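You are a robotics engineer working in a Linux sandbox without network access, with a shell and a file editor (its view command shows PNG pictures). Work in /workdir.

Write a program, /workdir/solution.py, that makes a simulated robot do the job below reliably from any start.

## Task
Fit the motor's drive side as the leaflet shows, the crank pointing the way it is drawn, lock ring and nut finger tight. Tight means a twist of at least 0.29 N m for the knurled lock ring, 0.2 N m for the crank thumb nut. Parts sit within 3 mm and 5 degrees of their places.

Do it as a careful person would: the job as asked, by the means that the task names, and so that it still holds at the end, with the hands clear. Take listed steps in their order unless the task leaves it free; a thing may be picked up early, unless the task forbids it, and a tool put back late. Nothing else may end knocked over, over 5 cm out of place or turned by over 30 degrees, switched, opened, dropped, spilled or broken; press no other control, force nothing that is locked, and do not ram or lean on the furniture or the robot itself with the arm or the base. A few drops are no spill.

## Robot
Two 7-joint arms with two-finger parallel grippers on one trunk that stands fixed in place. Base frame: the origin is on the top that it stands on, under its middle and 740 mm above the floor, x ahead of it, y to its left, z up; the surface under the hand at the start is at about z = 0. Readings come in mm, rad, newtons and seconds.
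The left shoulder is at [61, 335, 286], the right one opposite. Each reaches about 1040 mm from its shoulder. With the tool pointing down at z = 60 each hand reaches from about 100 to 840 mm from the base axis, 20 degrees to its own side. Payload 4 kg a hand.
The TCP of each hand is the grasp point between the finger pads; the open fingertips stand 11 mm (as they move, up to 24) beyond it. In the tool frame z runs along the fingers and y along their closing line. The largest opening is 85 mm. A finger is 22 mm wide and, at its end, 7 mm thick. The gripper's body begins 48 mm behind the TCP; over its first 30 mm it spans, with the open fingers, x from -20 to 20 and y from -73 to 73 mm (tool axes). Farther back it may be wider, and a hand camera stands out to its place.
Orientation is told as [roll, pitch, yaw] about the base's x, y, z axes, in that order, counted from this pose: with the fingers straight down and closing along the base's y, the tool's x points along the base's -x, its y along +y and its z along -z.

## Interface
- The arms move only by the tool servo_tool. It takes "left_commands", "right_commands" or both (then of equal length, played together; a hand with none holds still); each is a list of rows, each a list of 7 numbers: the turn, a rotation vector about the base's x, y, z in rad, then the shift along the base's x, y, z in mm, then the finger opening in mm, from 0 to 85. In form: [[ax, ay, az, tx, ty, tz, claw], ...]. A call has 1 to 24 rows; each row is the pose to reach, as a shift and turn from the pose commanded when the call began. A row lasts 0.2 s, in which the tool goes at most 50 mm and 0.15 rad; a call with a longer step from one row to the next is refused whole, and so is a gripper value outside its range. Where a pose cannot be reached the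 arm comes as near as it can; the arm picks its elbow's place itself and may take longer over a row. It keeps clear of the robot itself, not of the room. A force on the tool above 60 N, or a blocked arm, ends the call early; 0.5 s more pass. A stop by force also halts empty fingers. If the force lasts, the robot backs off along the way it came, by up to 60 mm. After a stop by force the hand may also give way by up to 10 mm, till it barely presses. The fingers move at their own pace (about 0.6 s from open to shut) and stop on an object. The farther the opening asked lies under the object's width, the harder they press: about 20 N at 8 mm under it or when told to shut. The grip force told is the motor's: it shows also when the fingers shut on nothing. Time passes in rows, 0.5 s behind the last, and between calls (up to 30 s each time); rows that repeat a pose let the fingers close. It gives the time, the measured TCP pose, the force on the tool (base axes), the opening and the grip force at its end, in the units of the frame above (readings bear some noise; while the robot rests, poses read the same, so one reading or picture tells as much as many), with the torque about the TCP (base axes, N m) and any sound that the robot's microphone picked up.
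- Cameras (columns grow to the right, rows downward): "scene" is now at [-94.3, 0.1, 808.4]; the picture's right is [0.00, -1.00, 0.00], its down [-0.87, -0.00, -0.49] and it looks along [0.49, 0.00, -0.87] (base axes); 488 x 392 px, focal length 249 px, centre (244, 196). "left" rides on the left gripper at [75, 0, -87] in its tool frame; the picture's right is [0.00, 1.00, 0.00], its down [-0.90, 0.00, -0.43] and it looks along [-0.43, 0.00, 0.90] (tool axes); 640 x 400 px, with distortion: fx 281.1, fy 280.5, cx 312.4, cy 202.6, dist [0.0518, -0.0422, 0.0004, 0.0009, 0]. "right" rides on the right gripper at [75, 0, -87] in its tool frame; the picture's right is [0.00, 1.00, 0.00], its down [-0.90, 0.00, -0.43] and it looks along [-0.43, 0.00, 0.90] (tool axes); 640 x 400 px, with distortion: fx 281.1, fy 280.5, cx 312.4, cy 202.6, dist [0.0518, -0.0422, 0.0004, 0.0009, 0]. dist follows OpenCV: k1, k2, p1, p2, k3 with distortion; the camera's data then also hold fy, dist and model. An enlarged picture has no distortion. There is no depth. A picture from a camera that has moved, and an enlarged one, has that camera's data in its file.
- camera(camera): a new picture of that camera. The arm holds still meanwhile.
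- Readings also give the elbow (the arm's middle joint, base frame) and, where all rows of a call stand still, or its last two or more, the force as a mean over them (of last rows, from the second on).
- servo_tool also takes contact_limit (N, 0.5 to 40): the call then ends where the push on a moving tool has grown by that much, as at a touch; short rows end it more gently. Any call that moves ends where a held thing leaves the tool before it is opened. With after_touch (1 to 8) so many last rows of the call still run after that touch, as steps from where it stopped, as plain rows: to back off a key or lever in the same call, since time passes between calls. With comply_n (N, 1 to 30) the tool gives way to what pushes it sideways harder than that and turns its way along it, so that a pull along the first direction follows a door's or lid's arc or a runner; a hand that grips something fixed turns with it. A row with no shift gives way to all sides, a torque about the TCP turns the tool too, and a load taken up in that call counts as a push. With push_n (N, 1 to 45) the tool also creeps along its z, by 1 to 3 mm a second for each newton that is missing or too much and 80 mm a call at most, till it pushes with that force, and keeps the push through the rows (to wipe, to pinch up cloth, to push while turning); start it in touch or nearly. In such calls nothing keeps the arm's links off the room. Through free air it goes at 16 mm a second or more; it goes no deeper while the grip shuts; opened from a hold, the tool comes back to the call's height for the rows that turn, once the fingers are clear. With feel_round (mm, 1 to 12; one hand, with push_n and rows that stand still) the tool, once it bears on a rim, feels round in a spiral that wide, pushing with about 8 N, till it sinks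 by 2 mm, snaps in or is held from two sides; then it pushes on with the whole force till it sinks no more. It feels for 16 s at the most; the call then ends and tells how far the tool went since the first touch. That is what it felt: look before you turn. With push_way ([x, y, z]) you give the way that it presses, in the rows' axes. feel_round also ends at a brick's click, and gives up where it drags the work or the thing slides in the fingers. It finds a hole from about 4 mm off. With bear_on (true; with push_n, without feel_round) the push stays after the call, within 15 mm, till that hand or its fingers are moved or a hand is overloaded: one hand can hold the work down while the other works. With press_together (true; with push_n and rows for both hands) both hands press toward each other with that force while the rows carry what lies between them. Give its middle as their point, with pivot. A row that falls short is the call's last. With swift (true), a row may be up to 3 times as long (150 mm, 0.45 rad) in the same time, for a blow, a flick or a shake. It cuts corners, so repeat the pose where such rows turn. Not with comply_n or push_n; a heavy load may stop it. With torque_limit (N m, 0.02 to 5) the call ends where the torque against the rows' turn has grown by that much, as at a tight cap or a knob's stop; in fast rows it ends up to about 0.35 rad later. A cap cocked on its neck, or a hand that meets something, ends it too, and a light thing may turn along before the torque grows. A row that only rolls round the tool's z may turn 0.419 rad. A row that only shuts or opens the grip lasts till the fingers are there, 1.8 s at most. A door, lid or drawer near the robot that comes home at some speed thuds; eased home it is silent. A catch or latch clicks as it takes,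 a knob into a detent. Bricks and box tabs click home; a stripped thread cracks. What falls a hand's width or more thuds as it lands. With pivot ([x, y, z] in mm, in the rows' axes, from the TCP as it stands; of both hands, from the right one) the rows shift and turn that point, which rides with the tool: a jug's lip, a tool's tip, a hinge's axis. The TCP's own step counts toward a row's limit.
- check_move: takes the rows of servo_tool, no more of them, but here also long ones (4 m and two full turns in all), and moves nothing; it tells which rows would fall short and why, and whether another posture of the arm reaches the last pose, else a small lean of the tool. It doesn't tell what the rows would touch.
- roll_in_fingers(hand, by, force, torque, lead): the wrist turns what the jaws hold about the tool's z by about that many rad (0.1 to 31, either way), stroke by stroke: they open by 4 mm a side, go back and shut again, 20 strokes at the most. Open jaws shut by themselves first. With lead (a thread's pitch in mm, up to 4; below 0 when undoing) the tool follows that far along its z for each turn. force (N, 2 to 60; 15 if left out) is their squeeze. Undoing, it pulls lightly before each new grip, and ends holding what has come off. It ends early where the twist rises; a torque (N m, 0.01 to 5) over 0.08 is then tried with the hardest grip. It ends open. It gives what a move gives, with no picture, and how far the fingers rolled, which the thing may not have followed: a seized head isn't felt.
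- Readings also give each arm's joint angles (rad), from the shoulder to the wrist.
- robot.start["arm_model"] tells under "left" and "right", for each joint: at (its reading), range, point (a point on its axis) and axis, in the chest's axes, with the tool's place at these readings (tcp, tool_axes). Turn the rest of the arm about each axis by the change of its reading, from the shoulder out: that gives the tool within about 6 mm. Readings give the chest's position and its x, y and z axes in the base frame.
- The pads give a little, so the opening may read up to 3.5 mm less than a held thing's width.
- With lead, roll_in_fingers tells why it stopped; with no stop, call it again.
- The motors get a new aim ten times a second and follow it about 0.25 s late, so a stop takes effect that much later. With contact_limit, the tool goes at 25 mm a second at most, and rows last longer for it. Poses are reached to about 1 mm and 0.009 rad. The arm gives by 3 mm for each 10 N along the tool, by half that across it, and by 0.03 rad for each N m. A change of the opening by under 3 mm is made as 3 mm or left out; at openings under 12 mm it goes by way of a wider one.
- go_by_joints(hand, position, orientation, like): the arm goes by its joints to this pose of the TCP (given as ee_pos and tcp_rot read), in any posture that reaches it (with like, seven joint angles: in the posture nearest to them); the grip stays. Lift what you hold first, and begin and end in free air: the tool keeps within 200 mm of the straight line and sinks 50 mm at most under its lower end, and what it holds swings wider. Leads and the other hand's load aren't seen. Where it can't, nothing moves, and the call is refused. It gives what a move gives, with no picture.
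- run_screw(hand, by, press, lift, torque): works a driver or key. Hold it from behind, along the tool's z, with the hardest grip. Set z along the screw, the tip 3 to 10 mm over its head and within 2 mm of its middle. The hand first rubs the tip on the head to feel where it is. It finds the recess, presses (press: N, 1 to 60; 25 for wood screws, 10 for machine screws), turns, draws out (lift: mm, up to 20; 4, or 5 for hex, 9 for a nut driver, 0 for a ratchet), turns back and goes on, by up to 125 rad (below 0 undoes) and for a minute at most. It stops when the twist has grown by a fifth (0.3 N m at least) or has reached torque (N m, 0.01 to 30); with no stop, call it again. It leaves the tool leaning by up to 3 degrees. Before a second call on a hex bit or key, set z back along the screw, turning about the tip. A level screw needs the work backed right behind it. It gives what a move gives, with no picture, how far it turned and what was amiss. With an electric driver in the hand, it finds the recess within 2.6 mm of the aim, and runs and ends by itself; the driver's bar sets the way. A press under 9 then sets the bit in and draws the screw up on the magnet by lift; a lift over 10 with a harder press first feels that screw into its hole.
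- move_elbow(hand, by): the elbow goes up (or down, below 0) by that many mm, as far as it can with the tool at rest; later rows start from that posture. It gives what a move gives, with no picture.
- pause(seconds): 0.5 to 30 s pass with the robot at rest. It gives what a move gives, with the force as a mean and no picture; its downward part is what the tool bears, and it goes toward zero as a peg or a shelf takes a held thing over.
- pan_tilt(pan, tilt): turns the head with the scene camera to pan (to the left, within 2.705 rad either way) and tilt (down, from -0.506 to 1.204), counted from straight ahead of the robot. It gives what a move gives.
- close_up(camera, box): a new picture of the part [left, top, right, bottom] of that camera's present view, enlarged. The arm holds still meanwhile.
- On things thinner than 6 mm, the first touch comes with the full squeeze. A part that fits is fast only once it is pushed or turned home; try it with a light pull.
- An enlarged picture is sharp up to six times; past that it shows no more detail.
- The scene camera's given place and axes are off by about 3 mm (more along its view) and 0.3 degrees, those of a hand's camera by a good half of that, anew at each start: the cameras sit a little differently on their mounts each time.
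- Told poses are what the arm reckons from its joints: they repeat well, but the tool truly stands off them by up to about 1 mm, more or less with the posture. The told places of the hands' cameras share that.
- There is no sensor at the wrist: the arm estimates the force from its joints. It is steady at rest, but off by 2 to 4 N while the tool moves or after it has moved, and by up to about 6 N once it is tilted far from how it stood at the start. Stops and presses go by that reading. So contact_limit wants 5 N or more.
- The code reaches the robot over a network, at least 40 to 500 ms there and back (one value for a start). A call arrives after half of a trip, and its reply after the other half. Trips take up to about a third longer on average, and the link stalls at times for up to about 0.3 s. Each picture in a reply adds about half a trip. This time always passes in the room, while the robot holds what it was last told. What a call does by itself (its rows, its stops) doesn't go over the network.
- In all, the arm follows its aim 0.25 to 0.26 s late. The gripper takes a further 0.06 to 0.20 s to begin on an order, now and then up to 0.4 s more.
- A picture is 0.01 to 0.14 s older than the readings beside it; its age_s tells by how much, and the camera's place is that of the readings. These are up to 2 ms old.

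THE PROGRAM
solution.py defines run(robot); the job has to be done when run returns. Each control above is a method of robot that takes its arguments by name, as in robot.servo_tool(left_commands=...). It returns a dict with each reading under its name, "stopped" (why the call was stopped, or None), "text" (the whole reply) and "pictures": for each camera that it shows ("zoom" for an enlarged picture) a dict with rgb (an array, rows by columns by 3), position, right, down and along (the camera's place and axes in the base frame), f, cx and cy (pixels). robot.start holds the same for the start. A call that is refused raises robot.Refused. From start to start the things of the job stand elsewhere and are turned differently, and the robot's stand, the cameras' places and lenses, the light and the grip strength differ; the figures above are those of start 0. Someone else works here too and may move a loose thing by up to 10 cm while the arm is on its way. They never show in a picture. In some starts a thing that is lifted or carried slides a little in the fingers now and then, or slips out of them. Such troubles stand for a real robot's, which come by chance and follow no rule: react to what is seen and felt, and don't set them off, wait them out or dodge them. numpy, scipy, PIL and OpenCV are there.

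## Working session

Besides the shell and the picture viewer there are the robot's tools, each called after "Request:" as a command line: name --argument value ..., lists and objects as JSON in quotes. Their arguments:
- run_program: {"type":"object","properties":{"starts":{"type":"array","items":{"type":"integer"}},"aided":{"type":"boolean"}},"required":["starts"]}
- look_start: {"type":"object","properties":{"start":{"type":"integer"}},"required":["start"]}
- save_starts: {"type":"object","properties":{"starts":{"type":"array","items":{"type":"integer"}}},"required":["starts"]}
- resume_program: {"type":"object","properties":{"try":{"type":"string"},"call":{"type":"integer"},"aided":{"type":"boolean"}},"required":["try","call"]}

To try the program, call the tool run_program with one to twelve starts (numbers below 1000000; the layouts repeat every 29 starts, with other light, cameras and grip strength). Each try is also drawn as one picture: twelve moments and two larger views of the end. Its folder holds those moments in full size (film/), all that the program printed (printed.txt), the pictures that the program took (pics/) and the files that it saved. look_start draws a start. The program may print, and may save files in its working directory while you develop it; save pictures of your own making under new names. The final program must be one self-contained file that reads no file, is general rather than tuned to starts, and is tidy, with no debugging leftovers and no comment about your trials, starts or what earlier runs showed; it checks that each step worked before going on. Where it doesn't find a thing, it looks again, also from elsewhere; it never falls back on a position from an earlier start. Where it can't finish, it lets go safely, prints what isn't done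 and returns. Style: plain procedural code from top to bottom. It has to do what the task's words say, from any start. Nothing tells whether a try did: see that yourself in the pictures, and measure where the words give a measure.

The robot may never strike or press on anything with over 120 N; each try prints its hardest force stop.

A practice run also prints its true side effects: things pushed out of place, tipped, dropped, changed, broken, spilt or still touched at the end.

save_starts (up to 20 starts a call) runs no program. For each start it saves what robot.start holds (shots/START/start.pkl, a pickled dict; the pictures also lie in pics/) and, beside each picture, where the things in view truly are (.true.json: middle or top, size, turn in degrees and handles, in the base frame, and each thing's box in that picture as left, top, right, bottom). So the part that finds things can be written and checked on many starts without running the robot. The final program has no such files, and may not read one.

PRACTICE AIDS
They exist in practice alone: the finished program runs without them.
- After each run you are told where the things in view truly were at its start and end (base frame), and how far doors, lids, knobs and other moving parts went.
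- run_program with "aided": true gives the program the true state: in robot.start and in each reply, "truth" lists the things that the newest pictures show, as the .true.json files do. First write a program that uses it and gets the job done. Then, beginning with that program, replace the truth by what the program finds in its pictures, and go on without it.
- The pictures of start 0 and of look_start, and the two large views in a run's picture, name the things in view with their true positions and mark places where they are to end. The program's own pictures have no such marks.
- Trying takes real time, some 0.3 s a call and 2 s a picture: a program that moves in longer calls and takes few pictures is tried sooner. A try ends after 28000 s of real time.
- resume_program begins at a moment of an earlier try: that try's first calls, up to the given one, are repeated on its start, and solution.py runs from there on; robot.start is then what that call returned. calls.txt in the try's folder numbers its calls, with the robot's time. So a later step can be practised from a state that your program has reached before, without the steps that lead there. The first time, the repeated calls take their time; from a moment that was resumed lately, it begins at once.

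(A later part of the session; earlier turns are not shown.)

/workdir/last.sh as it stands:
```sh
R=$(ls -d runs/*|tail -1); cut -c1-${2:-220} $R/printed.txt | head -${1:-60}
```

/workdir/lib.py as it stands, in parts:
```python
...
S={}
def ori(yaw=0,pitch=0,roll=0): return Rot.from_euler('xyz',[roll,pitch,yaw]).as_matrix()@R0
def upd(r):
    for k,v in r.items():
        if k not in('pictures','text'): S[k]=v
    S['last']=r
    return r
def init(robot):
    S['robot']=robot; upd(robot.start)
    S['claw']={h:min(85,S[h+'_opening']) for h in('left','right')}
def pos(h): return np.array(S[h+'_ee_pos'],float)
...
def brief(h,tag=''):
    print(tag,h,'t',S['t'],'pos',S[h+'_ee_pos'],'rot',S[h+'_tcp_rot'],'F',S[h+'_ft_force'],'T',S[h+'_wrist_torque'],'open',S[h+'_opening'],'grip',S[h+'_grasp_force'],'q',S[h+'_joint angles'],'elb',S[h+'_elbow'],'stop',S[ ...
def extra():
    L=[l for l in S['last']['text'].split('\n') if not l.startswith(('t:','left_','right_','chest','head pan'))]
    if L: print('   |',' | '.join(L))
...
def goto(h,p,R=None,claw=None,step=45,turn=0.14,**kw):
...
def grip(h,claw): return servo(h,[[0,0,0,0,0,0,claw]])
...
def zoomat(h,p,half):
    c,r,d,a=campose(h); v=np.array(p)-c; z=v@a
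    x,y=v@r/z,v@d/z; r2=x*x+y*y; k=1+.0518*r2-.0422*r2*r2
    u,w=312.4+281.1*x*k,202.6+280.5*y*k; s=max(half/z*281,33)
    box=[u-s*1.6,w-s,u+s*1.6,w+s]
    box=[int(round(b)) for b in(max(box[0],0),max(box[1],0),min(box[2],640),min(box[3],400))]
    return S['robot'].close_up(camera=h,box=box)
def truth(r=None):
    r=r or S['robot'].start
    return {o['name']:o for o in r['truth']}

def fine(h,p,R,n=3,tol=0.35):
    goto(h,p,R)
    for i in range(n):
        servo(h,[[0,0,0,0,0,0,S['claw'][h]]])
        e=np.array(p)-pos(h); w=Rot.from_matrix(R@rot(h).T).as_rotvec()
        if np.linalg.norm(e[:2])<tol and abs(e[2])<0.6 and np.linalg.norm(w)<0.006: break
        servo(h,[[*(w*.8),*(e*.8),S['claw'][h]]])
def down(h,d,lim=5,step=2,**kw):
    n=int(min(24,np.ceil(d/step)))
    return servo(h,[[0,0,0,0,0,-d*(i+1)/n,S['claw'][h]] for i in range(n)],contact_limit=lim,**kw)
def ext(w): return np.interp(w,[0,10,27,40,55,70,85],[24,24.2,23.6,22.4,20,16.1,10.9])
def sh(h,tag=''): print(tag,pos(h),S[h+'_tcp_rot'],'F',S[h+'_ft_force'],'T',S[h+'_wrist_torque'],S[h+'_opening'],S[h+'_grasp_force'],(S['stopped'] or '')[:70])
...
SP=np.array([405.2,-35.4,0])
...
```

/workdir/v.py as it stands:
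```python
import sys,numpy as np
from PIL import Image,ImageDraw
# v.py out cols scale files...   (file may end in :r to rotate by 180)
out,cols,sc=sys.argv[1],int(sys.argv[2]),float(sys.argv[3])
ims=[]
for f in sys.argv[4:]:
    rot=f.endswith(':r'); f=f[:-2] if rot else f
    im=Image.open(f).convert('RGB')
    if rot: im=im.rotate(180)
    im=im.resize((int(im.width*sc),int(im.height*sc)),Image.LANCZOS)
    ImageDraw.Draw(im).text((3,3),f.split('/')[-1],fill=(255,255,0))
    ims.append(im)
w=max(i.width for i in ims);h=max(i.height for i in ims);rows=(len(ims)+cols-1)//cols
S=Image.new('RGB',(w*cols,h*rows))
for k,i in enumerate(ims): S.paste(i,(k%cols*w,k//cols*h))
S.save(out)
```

```bash
cd /workdir; sh last.sh 14 460
```

```text
-0.2 right hand would fall short: row 1, 2 (row 1: the arm would meet the other arm; short by 30.0 mm and 0.0 rad; no clear posture reaches the last pose from here; it does with the tool turned by [0.052, 0.262, 0.0] rad about the base axes)
-0.8 right hand would fall short: row 1, 2 (row 1: the arm would meet the other arm; short by 42.0 mm and 0.367 rad; no clear posture reaches the last pose from here; it does with the tool turned by [0.192, 0.175, 0.0] rad about the base axes)
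-1.5 right hand would fall short: row 1, 2 (row 1: the arm would meet the other arm; short by 52.0 mm and 0.995 rad; no clear posture reaches the last pose from here; it does with the tool turned by [-0.017, 0.262, 0.0] rad about the base axes)
-2.4 right hand would fall short: row 1, 2 (row 1: the arm would meet the other arm; short by 57.0 mm and 1.815 rad; no clear posture reaches the last pose from here; it does with the tool turned by [0.192, 0.175, 0.0] rad about the base axes)
-3 right hand would fall short: row 1, 2 (row 1: the arm would meet the other arm; short by 59.0 mm and 2.374 rad; another posture of the arm reaches the last pose)
0.6 right hand would fall short: row 1 (row 1: the arm would meet the other arm; short by 8.0 mm and 0.087 rad; another posture of the arm reaches the last pose)
1.0 right hand would fall short: row 1 (row 1: the arm would meet the other arm; short by 8.0 mm and 0.14 rad; another posture of the arm reaches the last pose)
dict_keys(['stopped', 'text', 'right hand would fall short', 'truth', 'pictures'])
 right t 11.1 pos [146.3, 220.9, 79.3] rot [0.005, -0.002, -0.203] F [0.0, -1.7, -1.1] T [0.25, -0.01, -0.03] open 70.3 grip 0.0 q [1.07, 0.918, -0.661, 1.388, 0.606, 1.035, 1.091] elb [225.0, -42.0, 545.0] stop None
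   | right hand out of reach, approached as far as the arm can: row 4 (row 4: the arm would meet the other arm; short by 23.0 mm and 0.0 rad) | right joints allow a turn about the tool's z of: [0.0, -2.269]
 left t 18.7 pos [329.4, 99.9, 200.0] rot [0.005, -0.002, 1.201] F [0.3, -0.5, 0.1] T [-0.04, 0.18, -0.03] open 85.2 grip 0.0 q [0.562, 0.251, -0.173, 1.95, 0.052, 0.949, 1.18] elb [150.9, 279.0, 694.0] stop None
0.5 0.3 left hand would fall short: row 2 (row 2: joint 4 at its end (1 is at the shoulder); short by 120.0 mm and 0.0 rad; no clear posture reaches the last pose from here; it does with the tool turned by [0.14, 0.489, 0.105] rad about the base axes)
0.5 0.5 left hand would fall short: row 2 (row 2: joint 4 at its end (1 is at the shoulder); short by 103.0 mm and 0.0 rad; no clear posture reaches the last pose from here; it does with the tool turned by [0.209, 0.105, 0.122] rad about the base axes)
1.0 0.3 left hand would fall short: row 2 (row 2: joint 4 at its end (1 is at the shoulder); short by 79.0 mm and 0.0 rad; no clear posture reaches the last pose from here; it does with the tool turned by [0.14, 0.209, 0.07] rad about the base axes)
```

```bash
cd /workdir; cat > e1.py <<'E'
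def elb(h):
    upd(S['robot'].move_elbow(hand=h,by=100)); brief(h,'elbow'); extra()
def run(robot):
    init(robot); elb('right'); elb('left')
    goto('right',[330,-250,330],ori(-1.0)); brief('right')
    h='left'
    goto(h,[330,100,200],ori(1.2),70)
    t=0.5; R=Rot.from_euler('z',2.2).as_matrix()@ori(0,-t); fw=np.array([np.cos(2.2),np.sin(2.2),0])
    def tcp(c): return np.array(c)+[0,0,1]-5*fw-R@[11,0,ext(52)]
    goto(h,tcp([134,231,0])-R[:,2]*70,R); brief(h); extra(); zoomat(h,[134,231,5],40)
    fine(h,tcp([134,231,0]),R); brief(h); extra(); grip(h,40); sh(h)
    goto(h,tcp([170,170,30]),R); zoomat(h,pos(h)+R[:,2]*15,35); goto(h,tcp([190,60,30]),R); fine(h,tcp([190,60,0.5]),R); grip(h,70); goto(h,pos(h)+[0,0,40])
    R=ori(np.pi/2); goto(h,[190,60,80],R); zoomat(h,[190,60,5],40); fine(h,[190,60,ext(52)+1],R); grip(h,40); sh(h); brief(h)
    goto(h,[250,60,260],R); goto(h,SP+[0,0,260],R); fine(h,SP+[0,0,186],R);sh(h)
    down(h,28,8,1.2); sh(h,'seal down'); zoomat(h,pos(h)-[0,0,5],35)
    grip(h,66); extra(); goto(h,SP+[0,0,260],R); zoomat(h,SP+[0,0,150],45)
    goto(h,[330,279,300],R)
    h='right'
    R=ori(-0.5)
    goto(h,[285,-140,260],R,70); fine(h,[285,-140,9+ext(52)+1],R); grip(h,40); sh(h)
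    R=ori(-np.pi/2)
    goto(h,[285,-140,260]); goto(h,SP+[0,0,260],R); fine(h,SP+[0,0,186],R)
    down(h,15,8,1.2); sh(h,'spacer down')
    grip(h,66); extra(); goto(h,SP+[0,0,260],R); zoomat(h,SP+[0,0,150],45)
    goto(h,[330,-250,330],R); brief(h)
    h='left'
    goto(h,[400,200,200],ori(1.57,-0.5)); goto(h,[400,240,70],ori(1.57,-0.7)); brief(h); extra(); zoomat(h,[400,279,25],50)
    goto(h,[400,240,150],ori(1.57,-0.5))
    R=ori(87*D)
    goto(h,[400,279,150],R,62); fine(h,[400,279,60],R); brief(h); down(h,25,5,1.1); sh(h,'hub'); zoomat(h,[400,279,30],50)
E
cat lib.py e1.py > solution.py
```

```text
(no output)
```

Request:
run_program --starts '[0]' --aided true

```text
start 0: the program ran to its end; ended at 105 s after 67 calls; force stops 0; side effects: drive ring is still touched; picture: runs/010_start0/film.png
truly, at the start (base frame, mm): dust seal middle [134.0, 231.0, 5.0], turned -19.0 degrees; chainring spacer middle [285.0, -140.0, 14.0], turned -90.0 degrees; dished chainring middle [400.0, 279.0, 21.0], turned 87.0 degrees; chain guard middle [361.0, -331.0, 20.0], turned 120.0 degrees; spindle bush middle [165.0, -300.0, 5.0], turned 49.0 degrees; short crank middle [275.0, 151.0, 18.0], turned -90.0 degrees; knurled lock ring middle [127.0, -134.0, 6.0], turned -114.0 degrees; crank thumb nut middle [251.0, -9.0, 16.0], turned -114.0 degrees; cradled motor middle [405.0, -5.0, 113.0], turned -90.0 degrees; drive kit board middle [375.0, -10.0, 5.0], turned -90.0 degrees; motor leaflet middle [625.0, 256.0, 133.0], turned -90.0 degrees
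truly, at the end (base frame, mm): dust seal middle [199.0, 60.0, 5.0], turned -157.0 degrees; chainring spacer middle [405.0, -34.0, 132.0], turned -151.0 degrees; dished chainring middle [400.0, 279.0, 21.0], turned 87.0 degrees; chain guard middle [361.0, -331.0, 20.0], turned 120.0 degrees; spindle bush middle [165.0, -300.0, 5.0], turned 49.0 degrees; short crank middle [275.0, 151.0, 18.0], turned -90.0 degrees; knurled lock ring middle [127.0, -134.0, 6.0], turned -114.0 degrees; crank thumb nut middle [251.0, -9.0, 16.0], turned -114.0 degrees; motor leaflet middle [625.0, 256.0, 133.0], turned -90.0 degrees; cradled motor middle [405.0, -5.0, 113.0], turned -90.0 degrees; drive kit board middle [375.0, -10.0, 5.0], turned -90.0 degrees
b [30.9, -326.9, 705.8] stop None
 left t 10.4 pos [156.3, 200.4, 85.9] rot [-0.007, -0.497, 2.201] F [0.1, -2.3, 0.5] T [0.08, -0.16, -0.05] open 70.3 grip 0.0 q [0.824, 0.513, -0.15, 2.29, 0.086, 0.843, -0.105] elb [203.9, 182.1, 653.0] stop None
   | left joints allow a turn about the tool's z of: [4.887, -4.363]
 left t 19.2 pos [137.3, 227.2, 24.8] rot [-0.005, -0.502, 2.199] F [-0.2, -1.6, -1.1] T [-0.06, -0.11, -0.23] open 70.3 grip 0.1 q [0.857, 0.696, -0.106, 2.417, 0.133, 0.538, -0.143] elb [241.0, 129.9, 609.0] stop None
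   | left joints allow a turn about the tool's z of: [4.887, -4.363]
 [137.2 226.8  25. ] [-0.002, -0.503, 2.199] F [-0.6, -1.9, 1.1] T [-0.03, -0.02, -0.21] 41.2 1.6 
 [190.1  59.8  22.1] [0.0, 0.002, 1.573] F [0.9, 0.7, 2.7] T [-0.12, 0.25, 0.02] 41.2 1.4 
 left t 38.2 pos [190.1, 59.8, 22.1] rot [0.0, 0.002, 1.573] F [0.9, 0.7, 2.7] T [-0.12, 0.25, 0.02] open 41.2 grip 1.4 q [1.0, 0.586, -0.154, 2.337, 0.368, 0.237, 0.08] elb [189.9, 137.1, 637.1] stop None
 [405.4 -35.4 186.1] [0.002, 0.002, 1.571] F [0.6, 0.0, 0.3] T [-0.11, -0.04, 0.17] 40.4 0.1 
seal down [405.  -35.9 168. ] [0.003, 0.002, 1.571] F [1.4, -0.5, 0.0] T [-0.2, 0.21, 0.19] 41.5 2.7 stopped in row 20 (left hand): the force on the tool changed by as muc
   | left joints allow a turn about the tool's z of: [3.142, -4.712]
 [ 284.8 -139.9   30.9] [0.002, -0.002, -0.502] F [-0.3, -2.4, 2.9] T [0.0, -0.1, 0.03] 52.0 20.4 
spacer down [405.2 -35.3 170.6] [0.003, -0.002, -1.568] F [0.0, -0.8, -0.9] T [0.05, -0.03, -0.11] 52.0 19.8 
   | right joints allow a turn about the tool's z of: [4.887, -3.142]
 right t 88.8 pos [330.0, -249.6, 329.7] rot [-0.002, -0.002, -1.567] F [1.4, 0.0, 0.3] T [-0.01, 0.18, -0.1] open 65.5 grip 0.0 q [-0.133, -0.052, -0.391, 1.833, -0.019, 1.36, 1.319] elb [35.0, -333.1, 705.8] stop None
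 left t 92.6 pos [399.7, 240.6, 70.2] rot [0.002, -0.7, 1.571] F [0.2, -1.4, -0.4] T [-0.05, -0.11, -0.07] open 66.5 grip 0.0 q [0.665, 0.785, -0.052, 1.862, 0.623, 1.094, 0.394] elb [296.9, 150.8, 583.0] stop None
   | left joints allow a turn about the tool's z of: [3.316, -5.236]
 left t 98.9 pos [400.1, 278.7, 60.1] rot [0.002, 0.0, 1.519] F [-0.8, 1.0, -0.3] T [-0.19, -0.03, 0.06] open 62.4 grip 0.0 q [-0.059, 0.536, -0.274, 2.166, 0.305, 0.476, 1.173] elb [273.0, 348.0, 648.0] stop None
hub [400.1 279.1  40.6] [0.004, 0.0, 1.519] F [0.2, 0.6, 2.1] T [-0.26, 0.02, -0.07] 62.8 0.2 stopped in row 21 (left hand): the force on the tool changed by as muc
```

```bash
cd /workdir; sh last.sh 14 260; R=$(ls -d runs/*|tail -1); python3 v.py pics/a.png 3 1 $(ls $R/pics/*zoom.png | tail -9)
```

```text
elbow right t 1.4 pos [424.6, -176.1, 359.9] rot [0.0, 0.0, 0.0] F [-0.4, -0.5, 0.3] T [0.05, -0.23, -0.13] open 85.2 grip 0.0 q [-0.157, 0.272, -0.744, 1.447, 0.183, 1.494, 2.56] elb [167.0, -354.0, 691.9] stop None
   | right hand out of reach, approached as far as the arm can: row 1
elbow left t 2.5 pos [348.2, 142.0, 407.9] rot [-0.002, -0.002, 0.002] F [0.2, 0.2, 0.2] T [-0.07, -0.03, 0.0] open 85.2 grip 0.0 q [0.197, 0.087, -0.419, 1.452, 0.037, 1.606, 2.527] elb [95.1, 328.8, 705.0] stop None
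   | left hand out of reach, approached as far as the arm can: row 1
 right t 5.1 pos [329.5, -250.1, 329.7] rot [0.004, -0.002, -1.002] F [0.7, 0.0, -0.9] T [0.05, 0.08, 0.03] open 85.2 grip 0.1 q [-0.319, -0.059, -0.559, 1.833, -0.031, 1.356, 1.908] elb [30.9, -326.9, 705.8] stop None
 left t 10.4 pos [156.3, 200.4, 85.9] rot [-0.007, -0.497, 2.201] F [0.1, -2.3, 0.5] T [0.08, -0.16, -0.05] open 70.3 grip 0.0 q [0.824, 0.513, -0.15, 2.29, 0.086, 0.843, -0.105] elb [203.9, 182.1, 653.0] stop None
   | left joints allow a turn about the tool's z of: [4.887, -4.363]
 left t 19.2 pos [137.3, 227.2, 24.8] rot [-0.005, -0.502, 2.199] F [-0.2, -1.6, -1.1] T [-0.06, -0.11, -0.23] open 70.3 grip 0.1 q [0.857, 0.696, -0.106, 2.417, 0.133, 0.538, -0.143] elb [241.0, 129.9, 609.0] stop None
   | left joints allow a turn about the tool's z of: [4.887, -4.363]
 [137.2 226.8  25. ] [-0.002, -0.503, 2.199] F [-0.6, -1.9, 1.1] T [-0.03, -0.02, -0.21] 41.2 1.6 
 [190.1  59.8  22.1] [0.0, 0.002, 1.573] F [0.9, 0.7, 2.7] T [-0.12, 0.25, 0.02] 41.2 1.4 
 left t 38.2 pos [190.1, 59.8, 22.1] rot [0.0, 0.002, 1.573] F [0.9, 0.7, 2.7] T [-0.12, 0.25, 0.02] open 41.2 grip 1.4 q [1.0, 0.586, -0.154, 2.337, 0.368, 0.237, 0.08] elb [189.9, 137.1, 637.1] stop None
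 [405.4 -35.4 186.1] [0.002, 0.002, 1.571] F [0.6, 0.0, 0.3] T [-0.11, -0.04, 0.17] 40.4 0.1 
seal down [405.  -35.9 168. ] [0.003, 0.002, 1.571] F [1.4, -0.5, 0.0] T [-0.2, 0.21, 0.19] 41.5 2.7 stopped in row 20 (left hand): the force on the tool changed by as muc
```

View /workdir/pics/a.png

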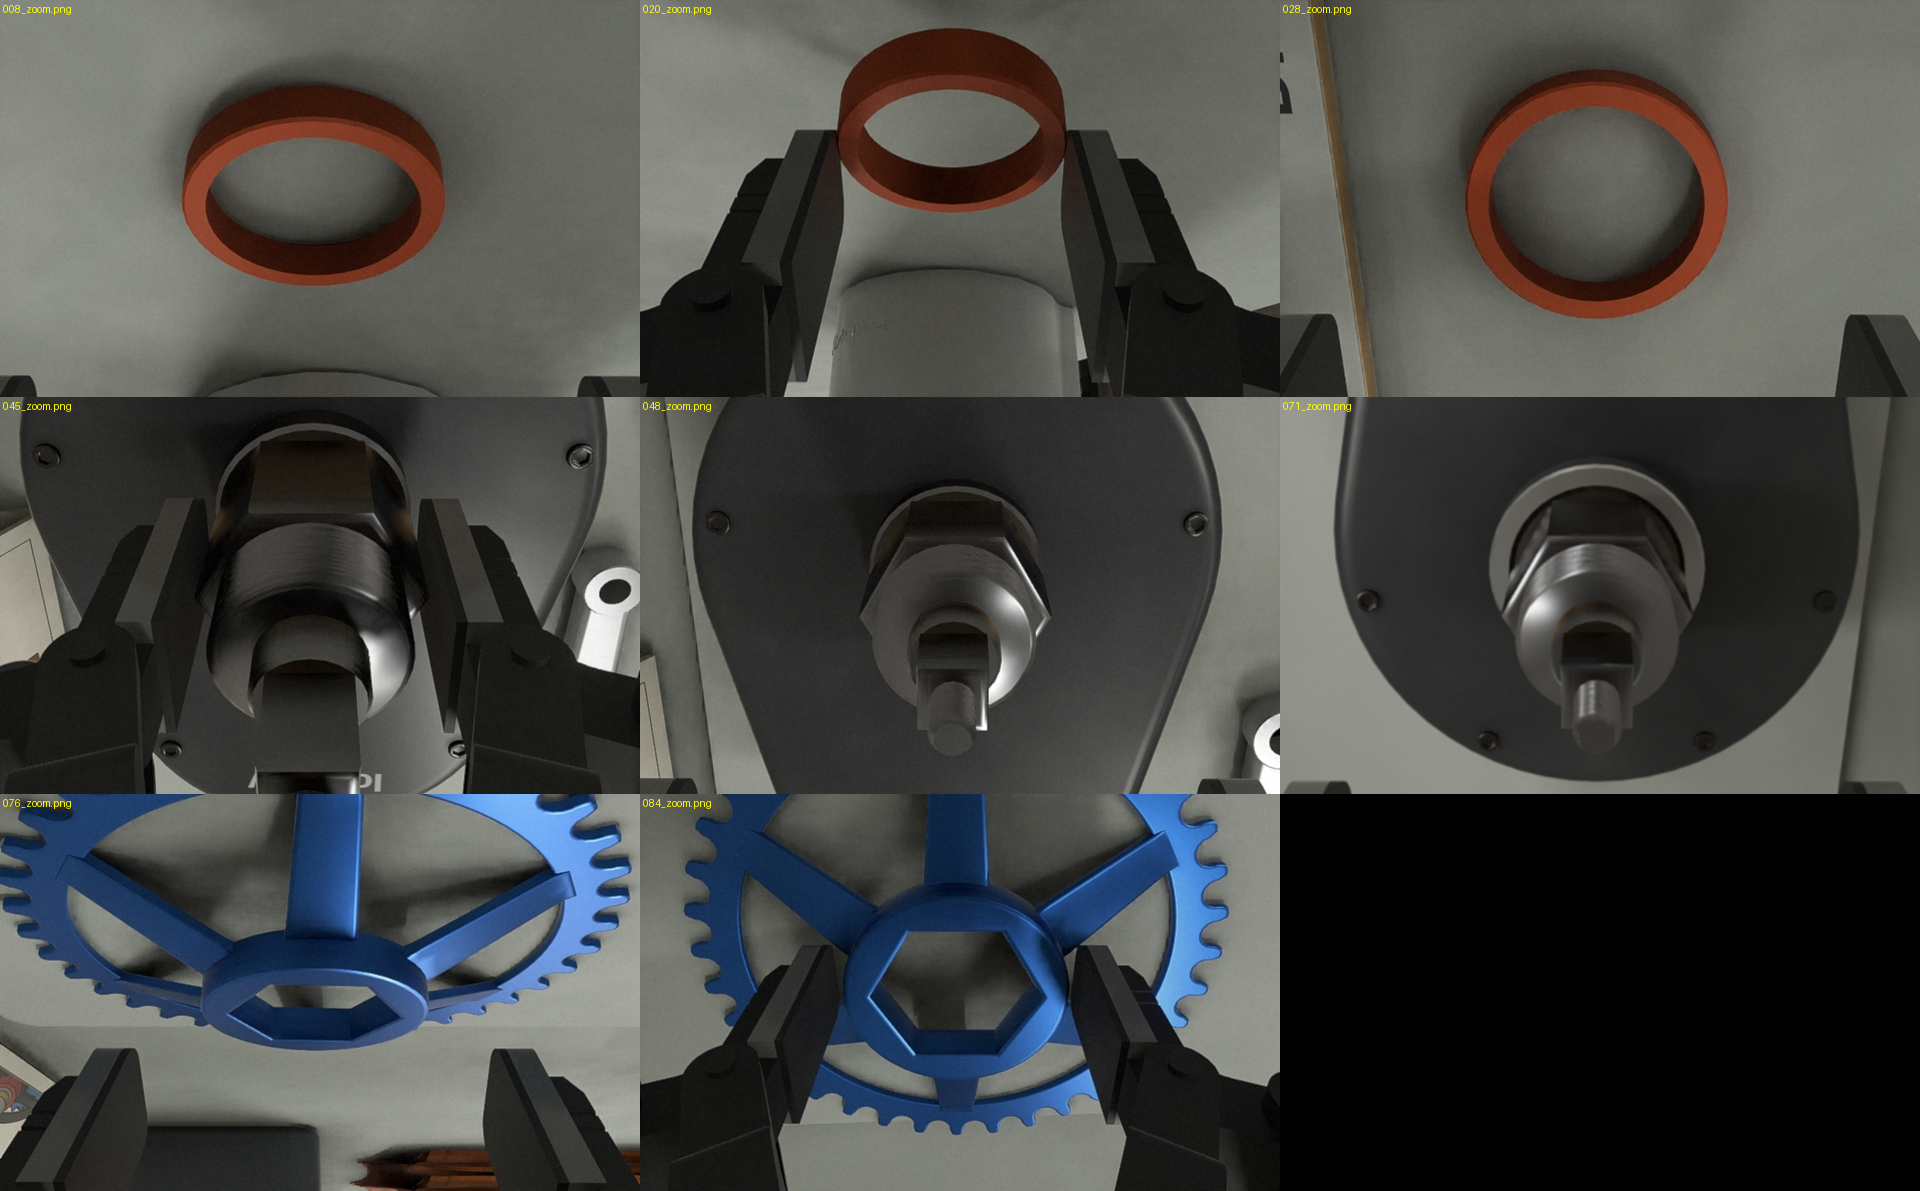

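```bash
cd /workdir; R=runs/010_start0; sed -n 14,40p $R/calls.txt; ls $R/film; python3 v.py pics/a.png 4 1 $(ls $R/film/*.png | head -8)
```

```text
14 20.9 s servo_tool
15 22.3 s servo_tool
16 22.7 s close_up
17 24.3 s servo_tool
18 25.5 s servo_tool
19 26.6 s servo_tool
20 28.2 s servo_tool
21 29.3 s servo_tool
22 31.4 s servo_tool
23 31.8 s close_up
24 33.3 s servo_tool
25 34.5 s servo_tool
26 35.5 s servo_tool
27 36.7 s servo_tool
28 38.2 s servo_tool
29 40.4 s servo_tool
30 42.3 s servo_tool
31 43.6 s servo_tool
32 44.8 s servo_tool
33 46.1 s servo_tool
34 47.2 s servo_tool
35 52.2 s servo_tool
36 52.6 s close_up
37 54.3 s servo_tool
38 56.0 s servo_tool
39 56.4 s close_up
40 59.2 s servo_tool
00_0s.png
01_10s.png
02_16s.png
03_27s.png
04_38s.png
05_44s.png
06_59s.png
07_65s.png
08_78s.png
09_89s.png
10_95s.png
11_105s.png
```

View /workdir/pics/a.png

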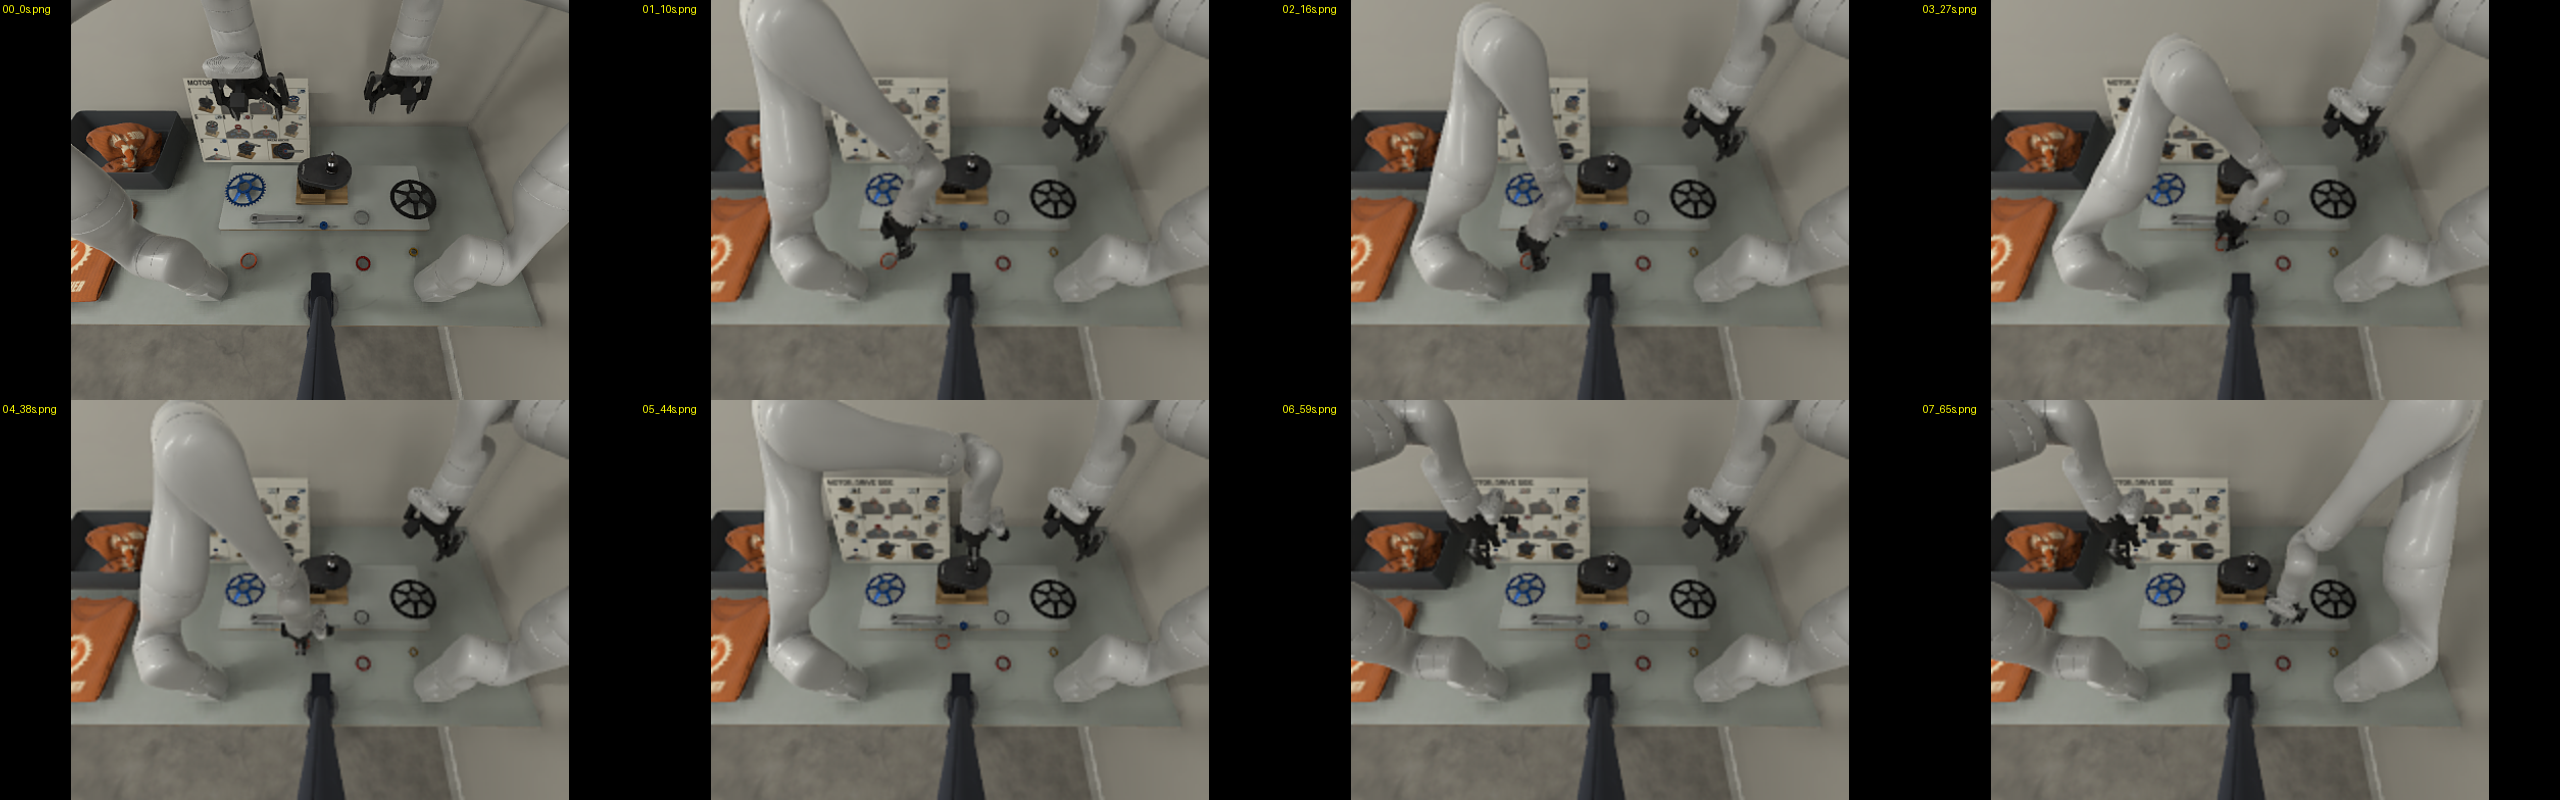

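```bash
cd /workdir; cat > e1.py <<'E'
def run(robot):
    init(robot); h='left'; R=ori(np.pi/2); sh(h)
    def seal(): 
        t=truth(robot.camera(camera=h)).get('dust seal'); print('   seal',t and (t['centre'],t['size'],t['tilt']))
    for c in (50,48,46,43,40):
        r=robot.camera(camera=h); p=np.array(truth(r)['dust seal']['centre'])
        goto(h,[p[0],p[1],40],R,66); fine(h,[p[0],p[1],ext(c)+1],R)
        grip(h,c); sh(h,f'c={c}'); 
        goto(h,pos(h)+[0,0,15],R,step=5); sh(h,'  up slow'); extra(); seal(); zoomat(h,pos(h)-[0,0,15],35)
        goto(h,pos(h)+[0,0,90],R,step=45); sh(h,'  up fast'); extra(); seal()
        goto(h,[p[0],p[1],ext(c)+2],R,step=20); grip(h,66); goto(h,pos(h)+[0,0,30],R)
E
cat lib.py e1.py > solution.py
```

```text
(no output)
```

Request:
resume_program --try "010_start0" --call 27 --aided true

```text
start 0: the program ran to its end; ended at 134 s after 81 calls; force stops 0; side effects: none; picture: runs/011_start0/film.png
truly, at the start (base frame, mm): dust seal middle [134.0, 231.0, 5.0], turned -19.0 degrees; chainring spacer middle [285.0, -140.0, 14.0], turned -90.0 degrees; dished chainring middle [400.0, 279.0, 21.0], turned 87.0 degrees; chain guard middle [361.0, -331.0, 20.0], turned 120.0 degrees; spindle bush middle [165.0, -300.0, 5.0], turned 49.0 degrees; short crank middle [275.0, 151.0, 18.0], turned -90.0 degrees; knurled lock ring middle [127.0, -134.0, 6.0], turned -114.0 degrees; crank thumb nut middle [251.0, -9.0, 16.0], turned -114.0 degrees; cradled motor middle [405.0, -5.0, 113.0], turned -90.0 degrees; drive kit board middle [375.0, -10.0, 5.0], turned -90.0 degrees; motor leaflet middle [625.0, 256.0, 133.0], turned -90.0 degrees
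truly, at the end (base frame, mm): dust seal middle [184.0, 63.0, 5.0], turned -19.0 degrees; chainring spacer middle [285.0, -140.0, 14.0], turned -90.0 degrees; dished chainring middle [400.0, 279.0, 21.0], turned 87.0 degrees; chain guard middle [361.0, -331.0, 20.0], turned 120.0 degrees; spindle bush middle [165.0, -300.0, 5.0], turned 49.0 degrees; short crank middle [275.0, 151.0, 18.0], turned -90.0 degrees; knurled lock ring middle [127.0, -134.0, 6.0], turned -114.0 degrees; crank thumb nut middle [251.0, -9.0, 16.0], turned -114.0 degrees; drive kit board middle [375.0, -10.0, 5.0], turned -90.0 degrees; cradled motor middle [405.0, -5.0, 113.0], turned -90.0 degrees
n about the tool's z of: [4.014, -4.712]
   seal ([189.0, 61.0, 5.0], [52.0, 52.0, 9.0], 0)
  up fast [189.5  60.7 127.7] [-0.004, 0.005, 1.573] F [0.7, -0.3, 0.8] T [0.02, 0.11, -0.07] 50.4 0.0 
   | left joints allow a turn about the tool's z of: [4.189, -4.538]
   seal ([189.0, 61.0, 5.0], [52.0, 52.0, 9.0], 0)
c=48 [189.2  60.9  21.8] [0.002, 0.004, 1.569] F [0.0, -0.1, 1.3] T [-0.16, -0.13, 0.07] 48.4 0.3 
  up slow [189.1  60.8  36.9] [0.0, 0.004, 1.569] F [0.6, -0.6, -0.2] T [-0.01, 0.11, -0.27] 48.4 1.1 
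   | left joints allow a turn about the tool's z of: [4.014, -4.712]
   seal ([189.0, 61.0, 16.0], [52.0, 52.0, 9.0], 0)
  up fast [188.9  61.5 126.8] [-0.002, -0.004, 1.569] F [1.8, 0.2, -0.6] T [-0.13, 0.25, 0.05] 48.0 0.1 
   | left joints allow a turn about the tool's z of: [4.189, -4.538]
   seal ([185.0, 63.0, 5.0], [52.0, 52.0, 9.0], 0)
c=46 [184.7  63.8  22.6] [0.002, 0.002, 1.571] F [1.1, 0.5, 0.9] T [-0.23, 0.03, 0.06] 45.1 1.2 
  up slow [185.   63.1  38.1] [0.0, 0.002, 1.571] F [-0.1, 0.5, -0.2] T [-0.22, -0.07, -0.11] 44.9 1.0 
   | left joints allow a turn about the tool's z of: [4.014, -4.712]
   seal ([185.0, 63.0, 5.0], [52.0, 52.0, 9.0], 0)
  up fast [184.5  63.2 128. ] [-0.003, -0.003, 1.571] F [0.5, -0.3, -0.1] T [-0.23, 0.13, -0.02] 47.2 0.0 
   | left joints allow a turn about the tool's z of: [4.189, -4.538]
   seal ([185.0, 63.0, 5.0], [52.0, 52.0, 9.0], 0)
c=43 [185.   62.9  23.4] [0.002, 0.003, 1.573] F [1.3, 0.3, 0.1] T [-0.14, 0.24, -0.11] 43.9 1.8 
  up slow [184.6  62.8  38.6] [-0.002, -0.002, 1.568] F [0.4, -0.1, 0.5] T [-0.16, 0.08, 0.12] 43.6 1.3 
   | left joints allow a turn about the tool's z of: [4.014, -4.712]
   seal ([185.0, 63.0, 5.0], [52.0, 52.0, 9.0], 0)
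  up fast [184.7  63.6 128.3] [-0.004, 0.0, 1.568] F [1.1, 0.4, -1.5] T [-0.13, 0.2, -0.17] 42.8 0.0 
   | left joints allow a turn about the tool's z of: [4.189, -4.538]
   seal ([185.0, 63.0, 5.0], [52.0, 52.0, 9.0], 0)
c=40 [184.9  62.7  23.8] [0.003, 0.0, 1.573] F [-0.1, 1.2, 1.5] T [-0.35, 0.03, 0.0] 40.8 1.0 
  up slow [185.1  63.2  38.2] [0.003, 0.0, 1.573] F [0.7, 0.5, 0.3] T [-0.05, 0.14, -0.05] 40.8 1.3 
   | left joints allow a turn about the tool's z of: [4.014, -4.712]
   seal ([184.0, 63.0, 5.0], [52.0, 52.0, 9.0], 0)
  up fast [185.   63.2 128.7] [-0.009, 0.009, 1.566] F [-0.5, -0.3, 0.5] T [-0.19, -0.01, -0.04] 40.0 0.1 
   | left joints allow a turn about the tool's z of: [4.189, -4.538]
   seal ([184.0, 63.0, 5.0], [52.0, 52.0, 9.0], 0)
```

```bash
cd /workdir; sh last.sh 24 200; R=$(ls -d runs/*|tail -1); python3 v.py pics/a.png 3 0.8 $(ls $R/pics/*zoom.png | tail -5)
```

```text
 [190.3  59.7  21. ] [-0.002, 0.002, 1.573] F [1.3, 0.4, 0.9] T [-0.14, 0.21, 0.04] 70.3 0.0 
c=50 [190.   61.1  21.6] [0.0, -0.007, 1.564] F [-0.8, -0.3, 0.1] T [-0.05, -0.09, 0.14] 51.1 1.0 
  up slow [189.8  61.3  36.6] [-0.002, 0.002, 1.572] F [-1.0, 0.1, -1.4] T [-0.13, -0.08, -0.1] 50.4 0.1 
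   | left joints allow a turn about the tool's z of: [4.014, -4.712]
   seal ([189.0, 61.0, 5.0], [52.0, 52.0, 9.0], 0)
  up fast [189.5  60.7 127.7] [-0.004, 0.005, 1.573] F [0.7, -0.3, 0.8] T [0.02, 0.11, -0.07] 50.4 0.0 
   | left joints allow a turn about the tool's z of: [4.189, -4.538]
   seal ([189.0, 61.0, 5.0], [52.0, 52.0, 9.0], 0)
c=48 [189.2  60.9  21.8] [0.002, 0.004, 1.569] F [0.0, -0.1, 1.3] T [-0.16, -0.13, 0.07] 48.4 0.3 
  up slow [189.1  60.8  36.9] [0.0, 0.004, 1.569] F [0.6, -0.6, -0.2] T [-0.01, 0.11, -0.27] 48.4 1.1 
   | left joints allow a turn about the tool's z of: [4.014, -4.712]
   seal ([189.0, 61.0, 16.0], [52.0, 52.0, 9.0], 0)
  up fast [188.9  61.5 126.8] [-0.002, -0.004, 1.569] F [1.8, 0.2, -0.6] T [-0.13, 0.25, 0.05] 48.0 0.1 
   | left joints allow a turn about the tool's z of: [4.189, -4.538]
   seal ([185.0, 63.0, 5.0], [52.0, 52.0, 9.0], 0)
c=46 [184.7  63.8  22.6] [0.002, 0.002, 1.571] F [1.1, 0.5, 0.9] T [-0.23, 0.03, 0.06] 45.1 1.2 
  up slow [185.   63.1  38.1] [0.0, 0.002, 1.571] F [-0.1, 0.5, -0.2] T [-0.22, -0.07, -0.11] 44.9 1.0 
   | left joints allow a turn about the tool's z of: [4.014, -4.712]
   seal ([185.0, 63.0, 5.0], [52.0, 52.0, 9.0], 0)
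  up fast [184.5  63.2 128. ] [-0.003, -0.003, 1.571] F [0.5, -0.3, -0.1] T [-0.23, 0.13, -0.02] 47.2 0.0 
   | left joints allow a turn about the tool's z of: [4.189, -4.538]
   seal ([185.0, 63.0, 5.0], [52.0, 52.0, 9.0], 0)
c=43 [185.   62.9  23.4] [0.002, 0.003, 1.573] F [1.3, 0.3, 0.1] T [-0.14, 0.24, -0.11] 43.9 1.8 
  up slow [184.6  62.8  38.6] [-0.002, -0.002, 1.568] F [0.4, -0.1, 0.5] T [-0.16, 0.08, 0.12] 43.6 1.3 
```

View /workdir/pics/a.png

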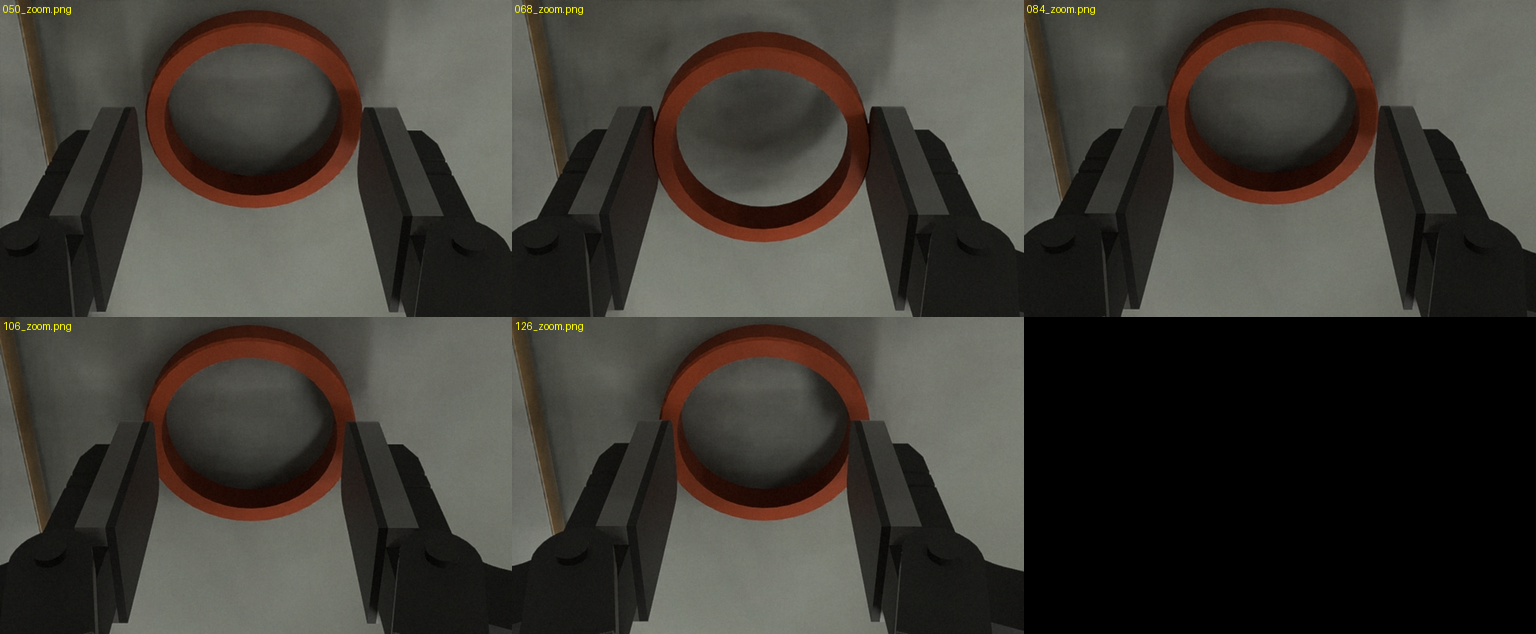

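```bash
cd /workdir; cat > e1.py <<'E'
def run(robot):
    init(robot); h='left'; Y=np.pi/2; fw=np.array([0,1.,0]); side=np.array([-1.,0,0])
    def seal(): 
        t=truth(robot.camera(camera=h)).get('dust seal'); return t and (t['centre'],t['tilt'])
    for mode,t,c,dz in (('od',0,47,-0.7),('od',0,30,0),('od',0,10,0),('od',0.5,48,0.5),('od',0.5,44,0.5),('od',0.5,40,0.5),('od',0.25,46,0.5),('wall',0,0,1),('wall',0,0,4.5)):
        R=Rot.from_euler('z',Y).as_matrix()@ori(0,-t)
        goto(h,[pos(h)[0],pos(h)[1],50],ori(Y),66 if mode=='od' else 20)
        p=np.array(seal()[0]); p[2]=0
        g=p+[0,0,dz]+(-5*fw-R@[11,0,ext(c)] if t else -R@[0,0,ext(c)])+(side*22 if mode=='wall' else 0)
        goto(h,g+[0,0,20],R); goto(h,g,R,step=10)
        grip(h,c); a=(S[h+'_opening'],S[h+'_grasp_force'],S[h+'_ft_force'][2])
        goto(h,g+[0,0,20],R,step=5); b=seal(); upd(robot.pause(seconds=6)); d=seal(); print(mode,t,c,dz,a,b,d,S[h+'_opening'],S[h+'_grasp_force']); zoomat(h,pos(h)+R[:,2]*15-(side*22 if mode=='wall' else 0),35)
        if d[0][2]>8: goto(h,g+[0,0,1],R,step=20)
        grip(h,66 if mode=='od' else 20)
E
cat lib.py e1.py > solution.py
```

```text
(no output)
```

Request:
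resume_program --try "010_start0" --call 27 --aided true

```text
start 0: the program ran to its end; ended at 208 s after 104 calls; force stops 0; side effects: none; picture: runs/012_start0/film.png
truly, at the start (base frame, mm): dust seal middle [134.0, 231.0, 5.0], turned -19.0 degrees; chainring spacer middle [285.0, -140.0, 14.0], turned -90.0 degrees; dished chainring middle [400.0, 279.0, 21.0], turned 87.0 degrees; chain guard middle [361.0, -331.0, 20.0], turned 120.0 degrees; spindle bush middle [165.0, -300.0, 5.0], turned 49.0 degrees; short crank middle [275.0, 151.0, 18.0], turned -90.0 degrees; knurled lock ring middle [127.0, -134.0, 6.0], turned -114.0 degrees; crank thumb nut middle [251.0, -9.0, 16.0], turned -114.0 degrees; cradled motor middle [405.0, -5.0, 113.0], turned -90.0 degrees; drive kit board middle [375.0, -10.0, 5.0], turned -90.0 degrees; motor leaflet middle [625.0, 256.0, 133.0], turned -90.0 degrees
truly, at the end (base frame, mm): dust seal middle [192.0, 61.0, 5.0], turned -23.0 degrees; chainring spacer middle [285.0, -140.0, 14.0], turned -90.0 degrees; dished chainring middle [400.0, 279.0, 21.0], turned 87.0 degrees; chain guard middle [361.0, -331.0, 20.0], turned 120.0 degrees; spindle bush middle [165.0, -300.0, 5.0], turned 49.0 degrees; short crank middle [275.0, 151.0, 18.0], turned -90.0 degrees; knurled lock ring middle [127.0, -134.0, 6.0], turned -114.0 degrees; crank thumb nut middle [251.0, -9.0, 16.0], turned -114.0 degrees; drive kit board middle [375.0, -10.0, 5.0], turned -90.0 degrees; cradled motor middle [405.0, -5.0, 113.0], turned -90.0 degrees
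od 0 47 -0.7 (45.6, 0.6, 2.7) ([191.0, 61.0, 5.0], 0) ([191.0, 61.0, 5.0], 0) 48.4 0.0
od 0 30 0 (31.9, 3.7, 4.0) ([191.0, 60.0, 22.0], 0) ([191.0, 60.0, 22.0], 0) 31.9 3.6
od 0 10 0 (24.8, 19.8, 4.7) ([191.0, 61.0, 23.0], 0) ([191.0, 61.0, 23.0], 0) 24.8 20.1
od 0.5 48 0.5 (48.4, 1.4, 1.6) ([191.0, 60.0, 9.0], 6) ([191.0, 60.0, 5.0], 0) 47.5 0.0
od 0.5 44 0.5 (44.4, 1.6, -0.6) ([191.0, 59.0, 5.0], 0) ([191.0, 59.0, 5.0], 0) 43.6 0.1
od 0.5 40 0.5 (40.4, 1.8, 1.9) ([191.0, 59.0, 19.0], 0) ([191.0, 59.0, 17.0], 1) 40.4 0.9
od 0.25 46 0.5 (46.8, 1.0, 1.6) ([192.0, 61.0, 5.0], 0) ([192.0, 61.0, 5.0], 0) 46.4 0.0
wall 0 0 1 (7.2, 19.6, 1.3) ([192.0, 61.0, 26.0], 0) ([192.0, 61.0, 26.0], 0) 7.2 19.7
wall 0 0 4.5 (7.2, 19.5, 0.4) ([192.0, 60.0, 26.0], 0) ([192.0, 60.0, 26.0], 0) 7.2 20.0
```

```bash
cd /workdir; R=$(ls -d runs/*|tail -1); python3 v.py pics/a.png 3 0.8 $(ls $R/pics/*zoom.png | tail -9)
```

```text
(no output)
```

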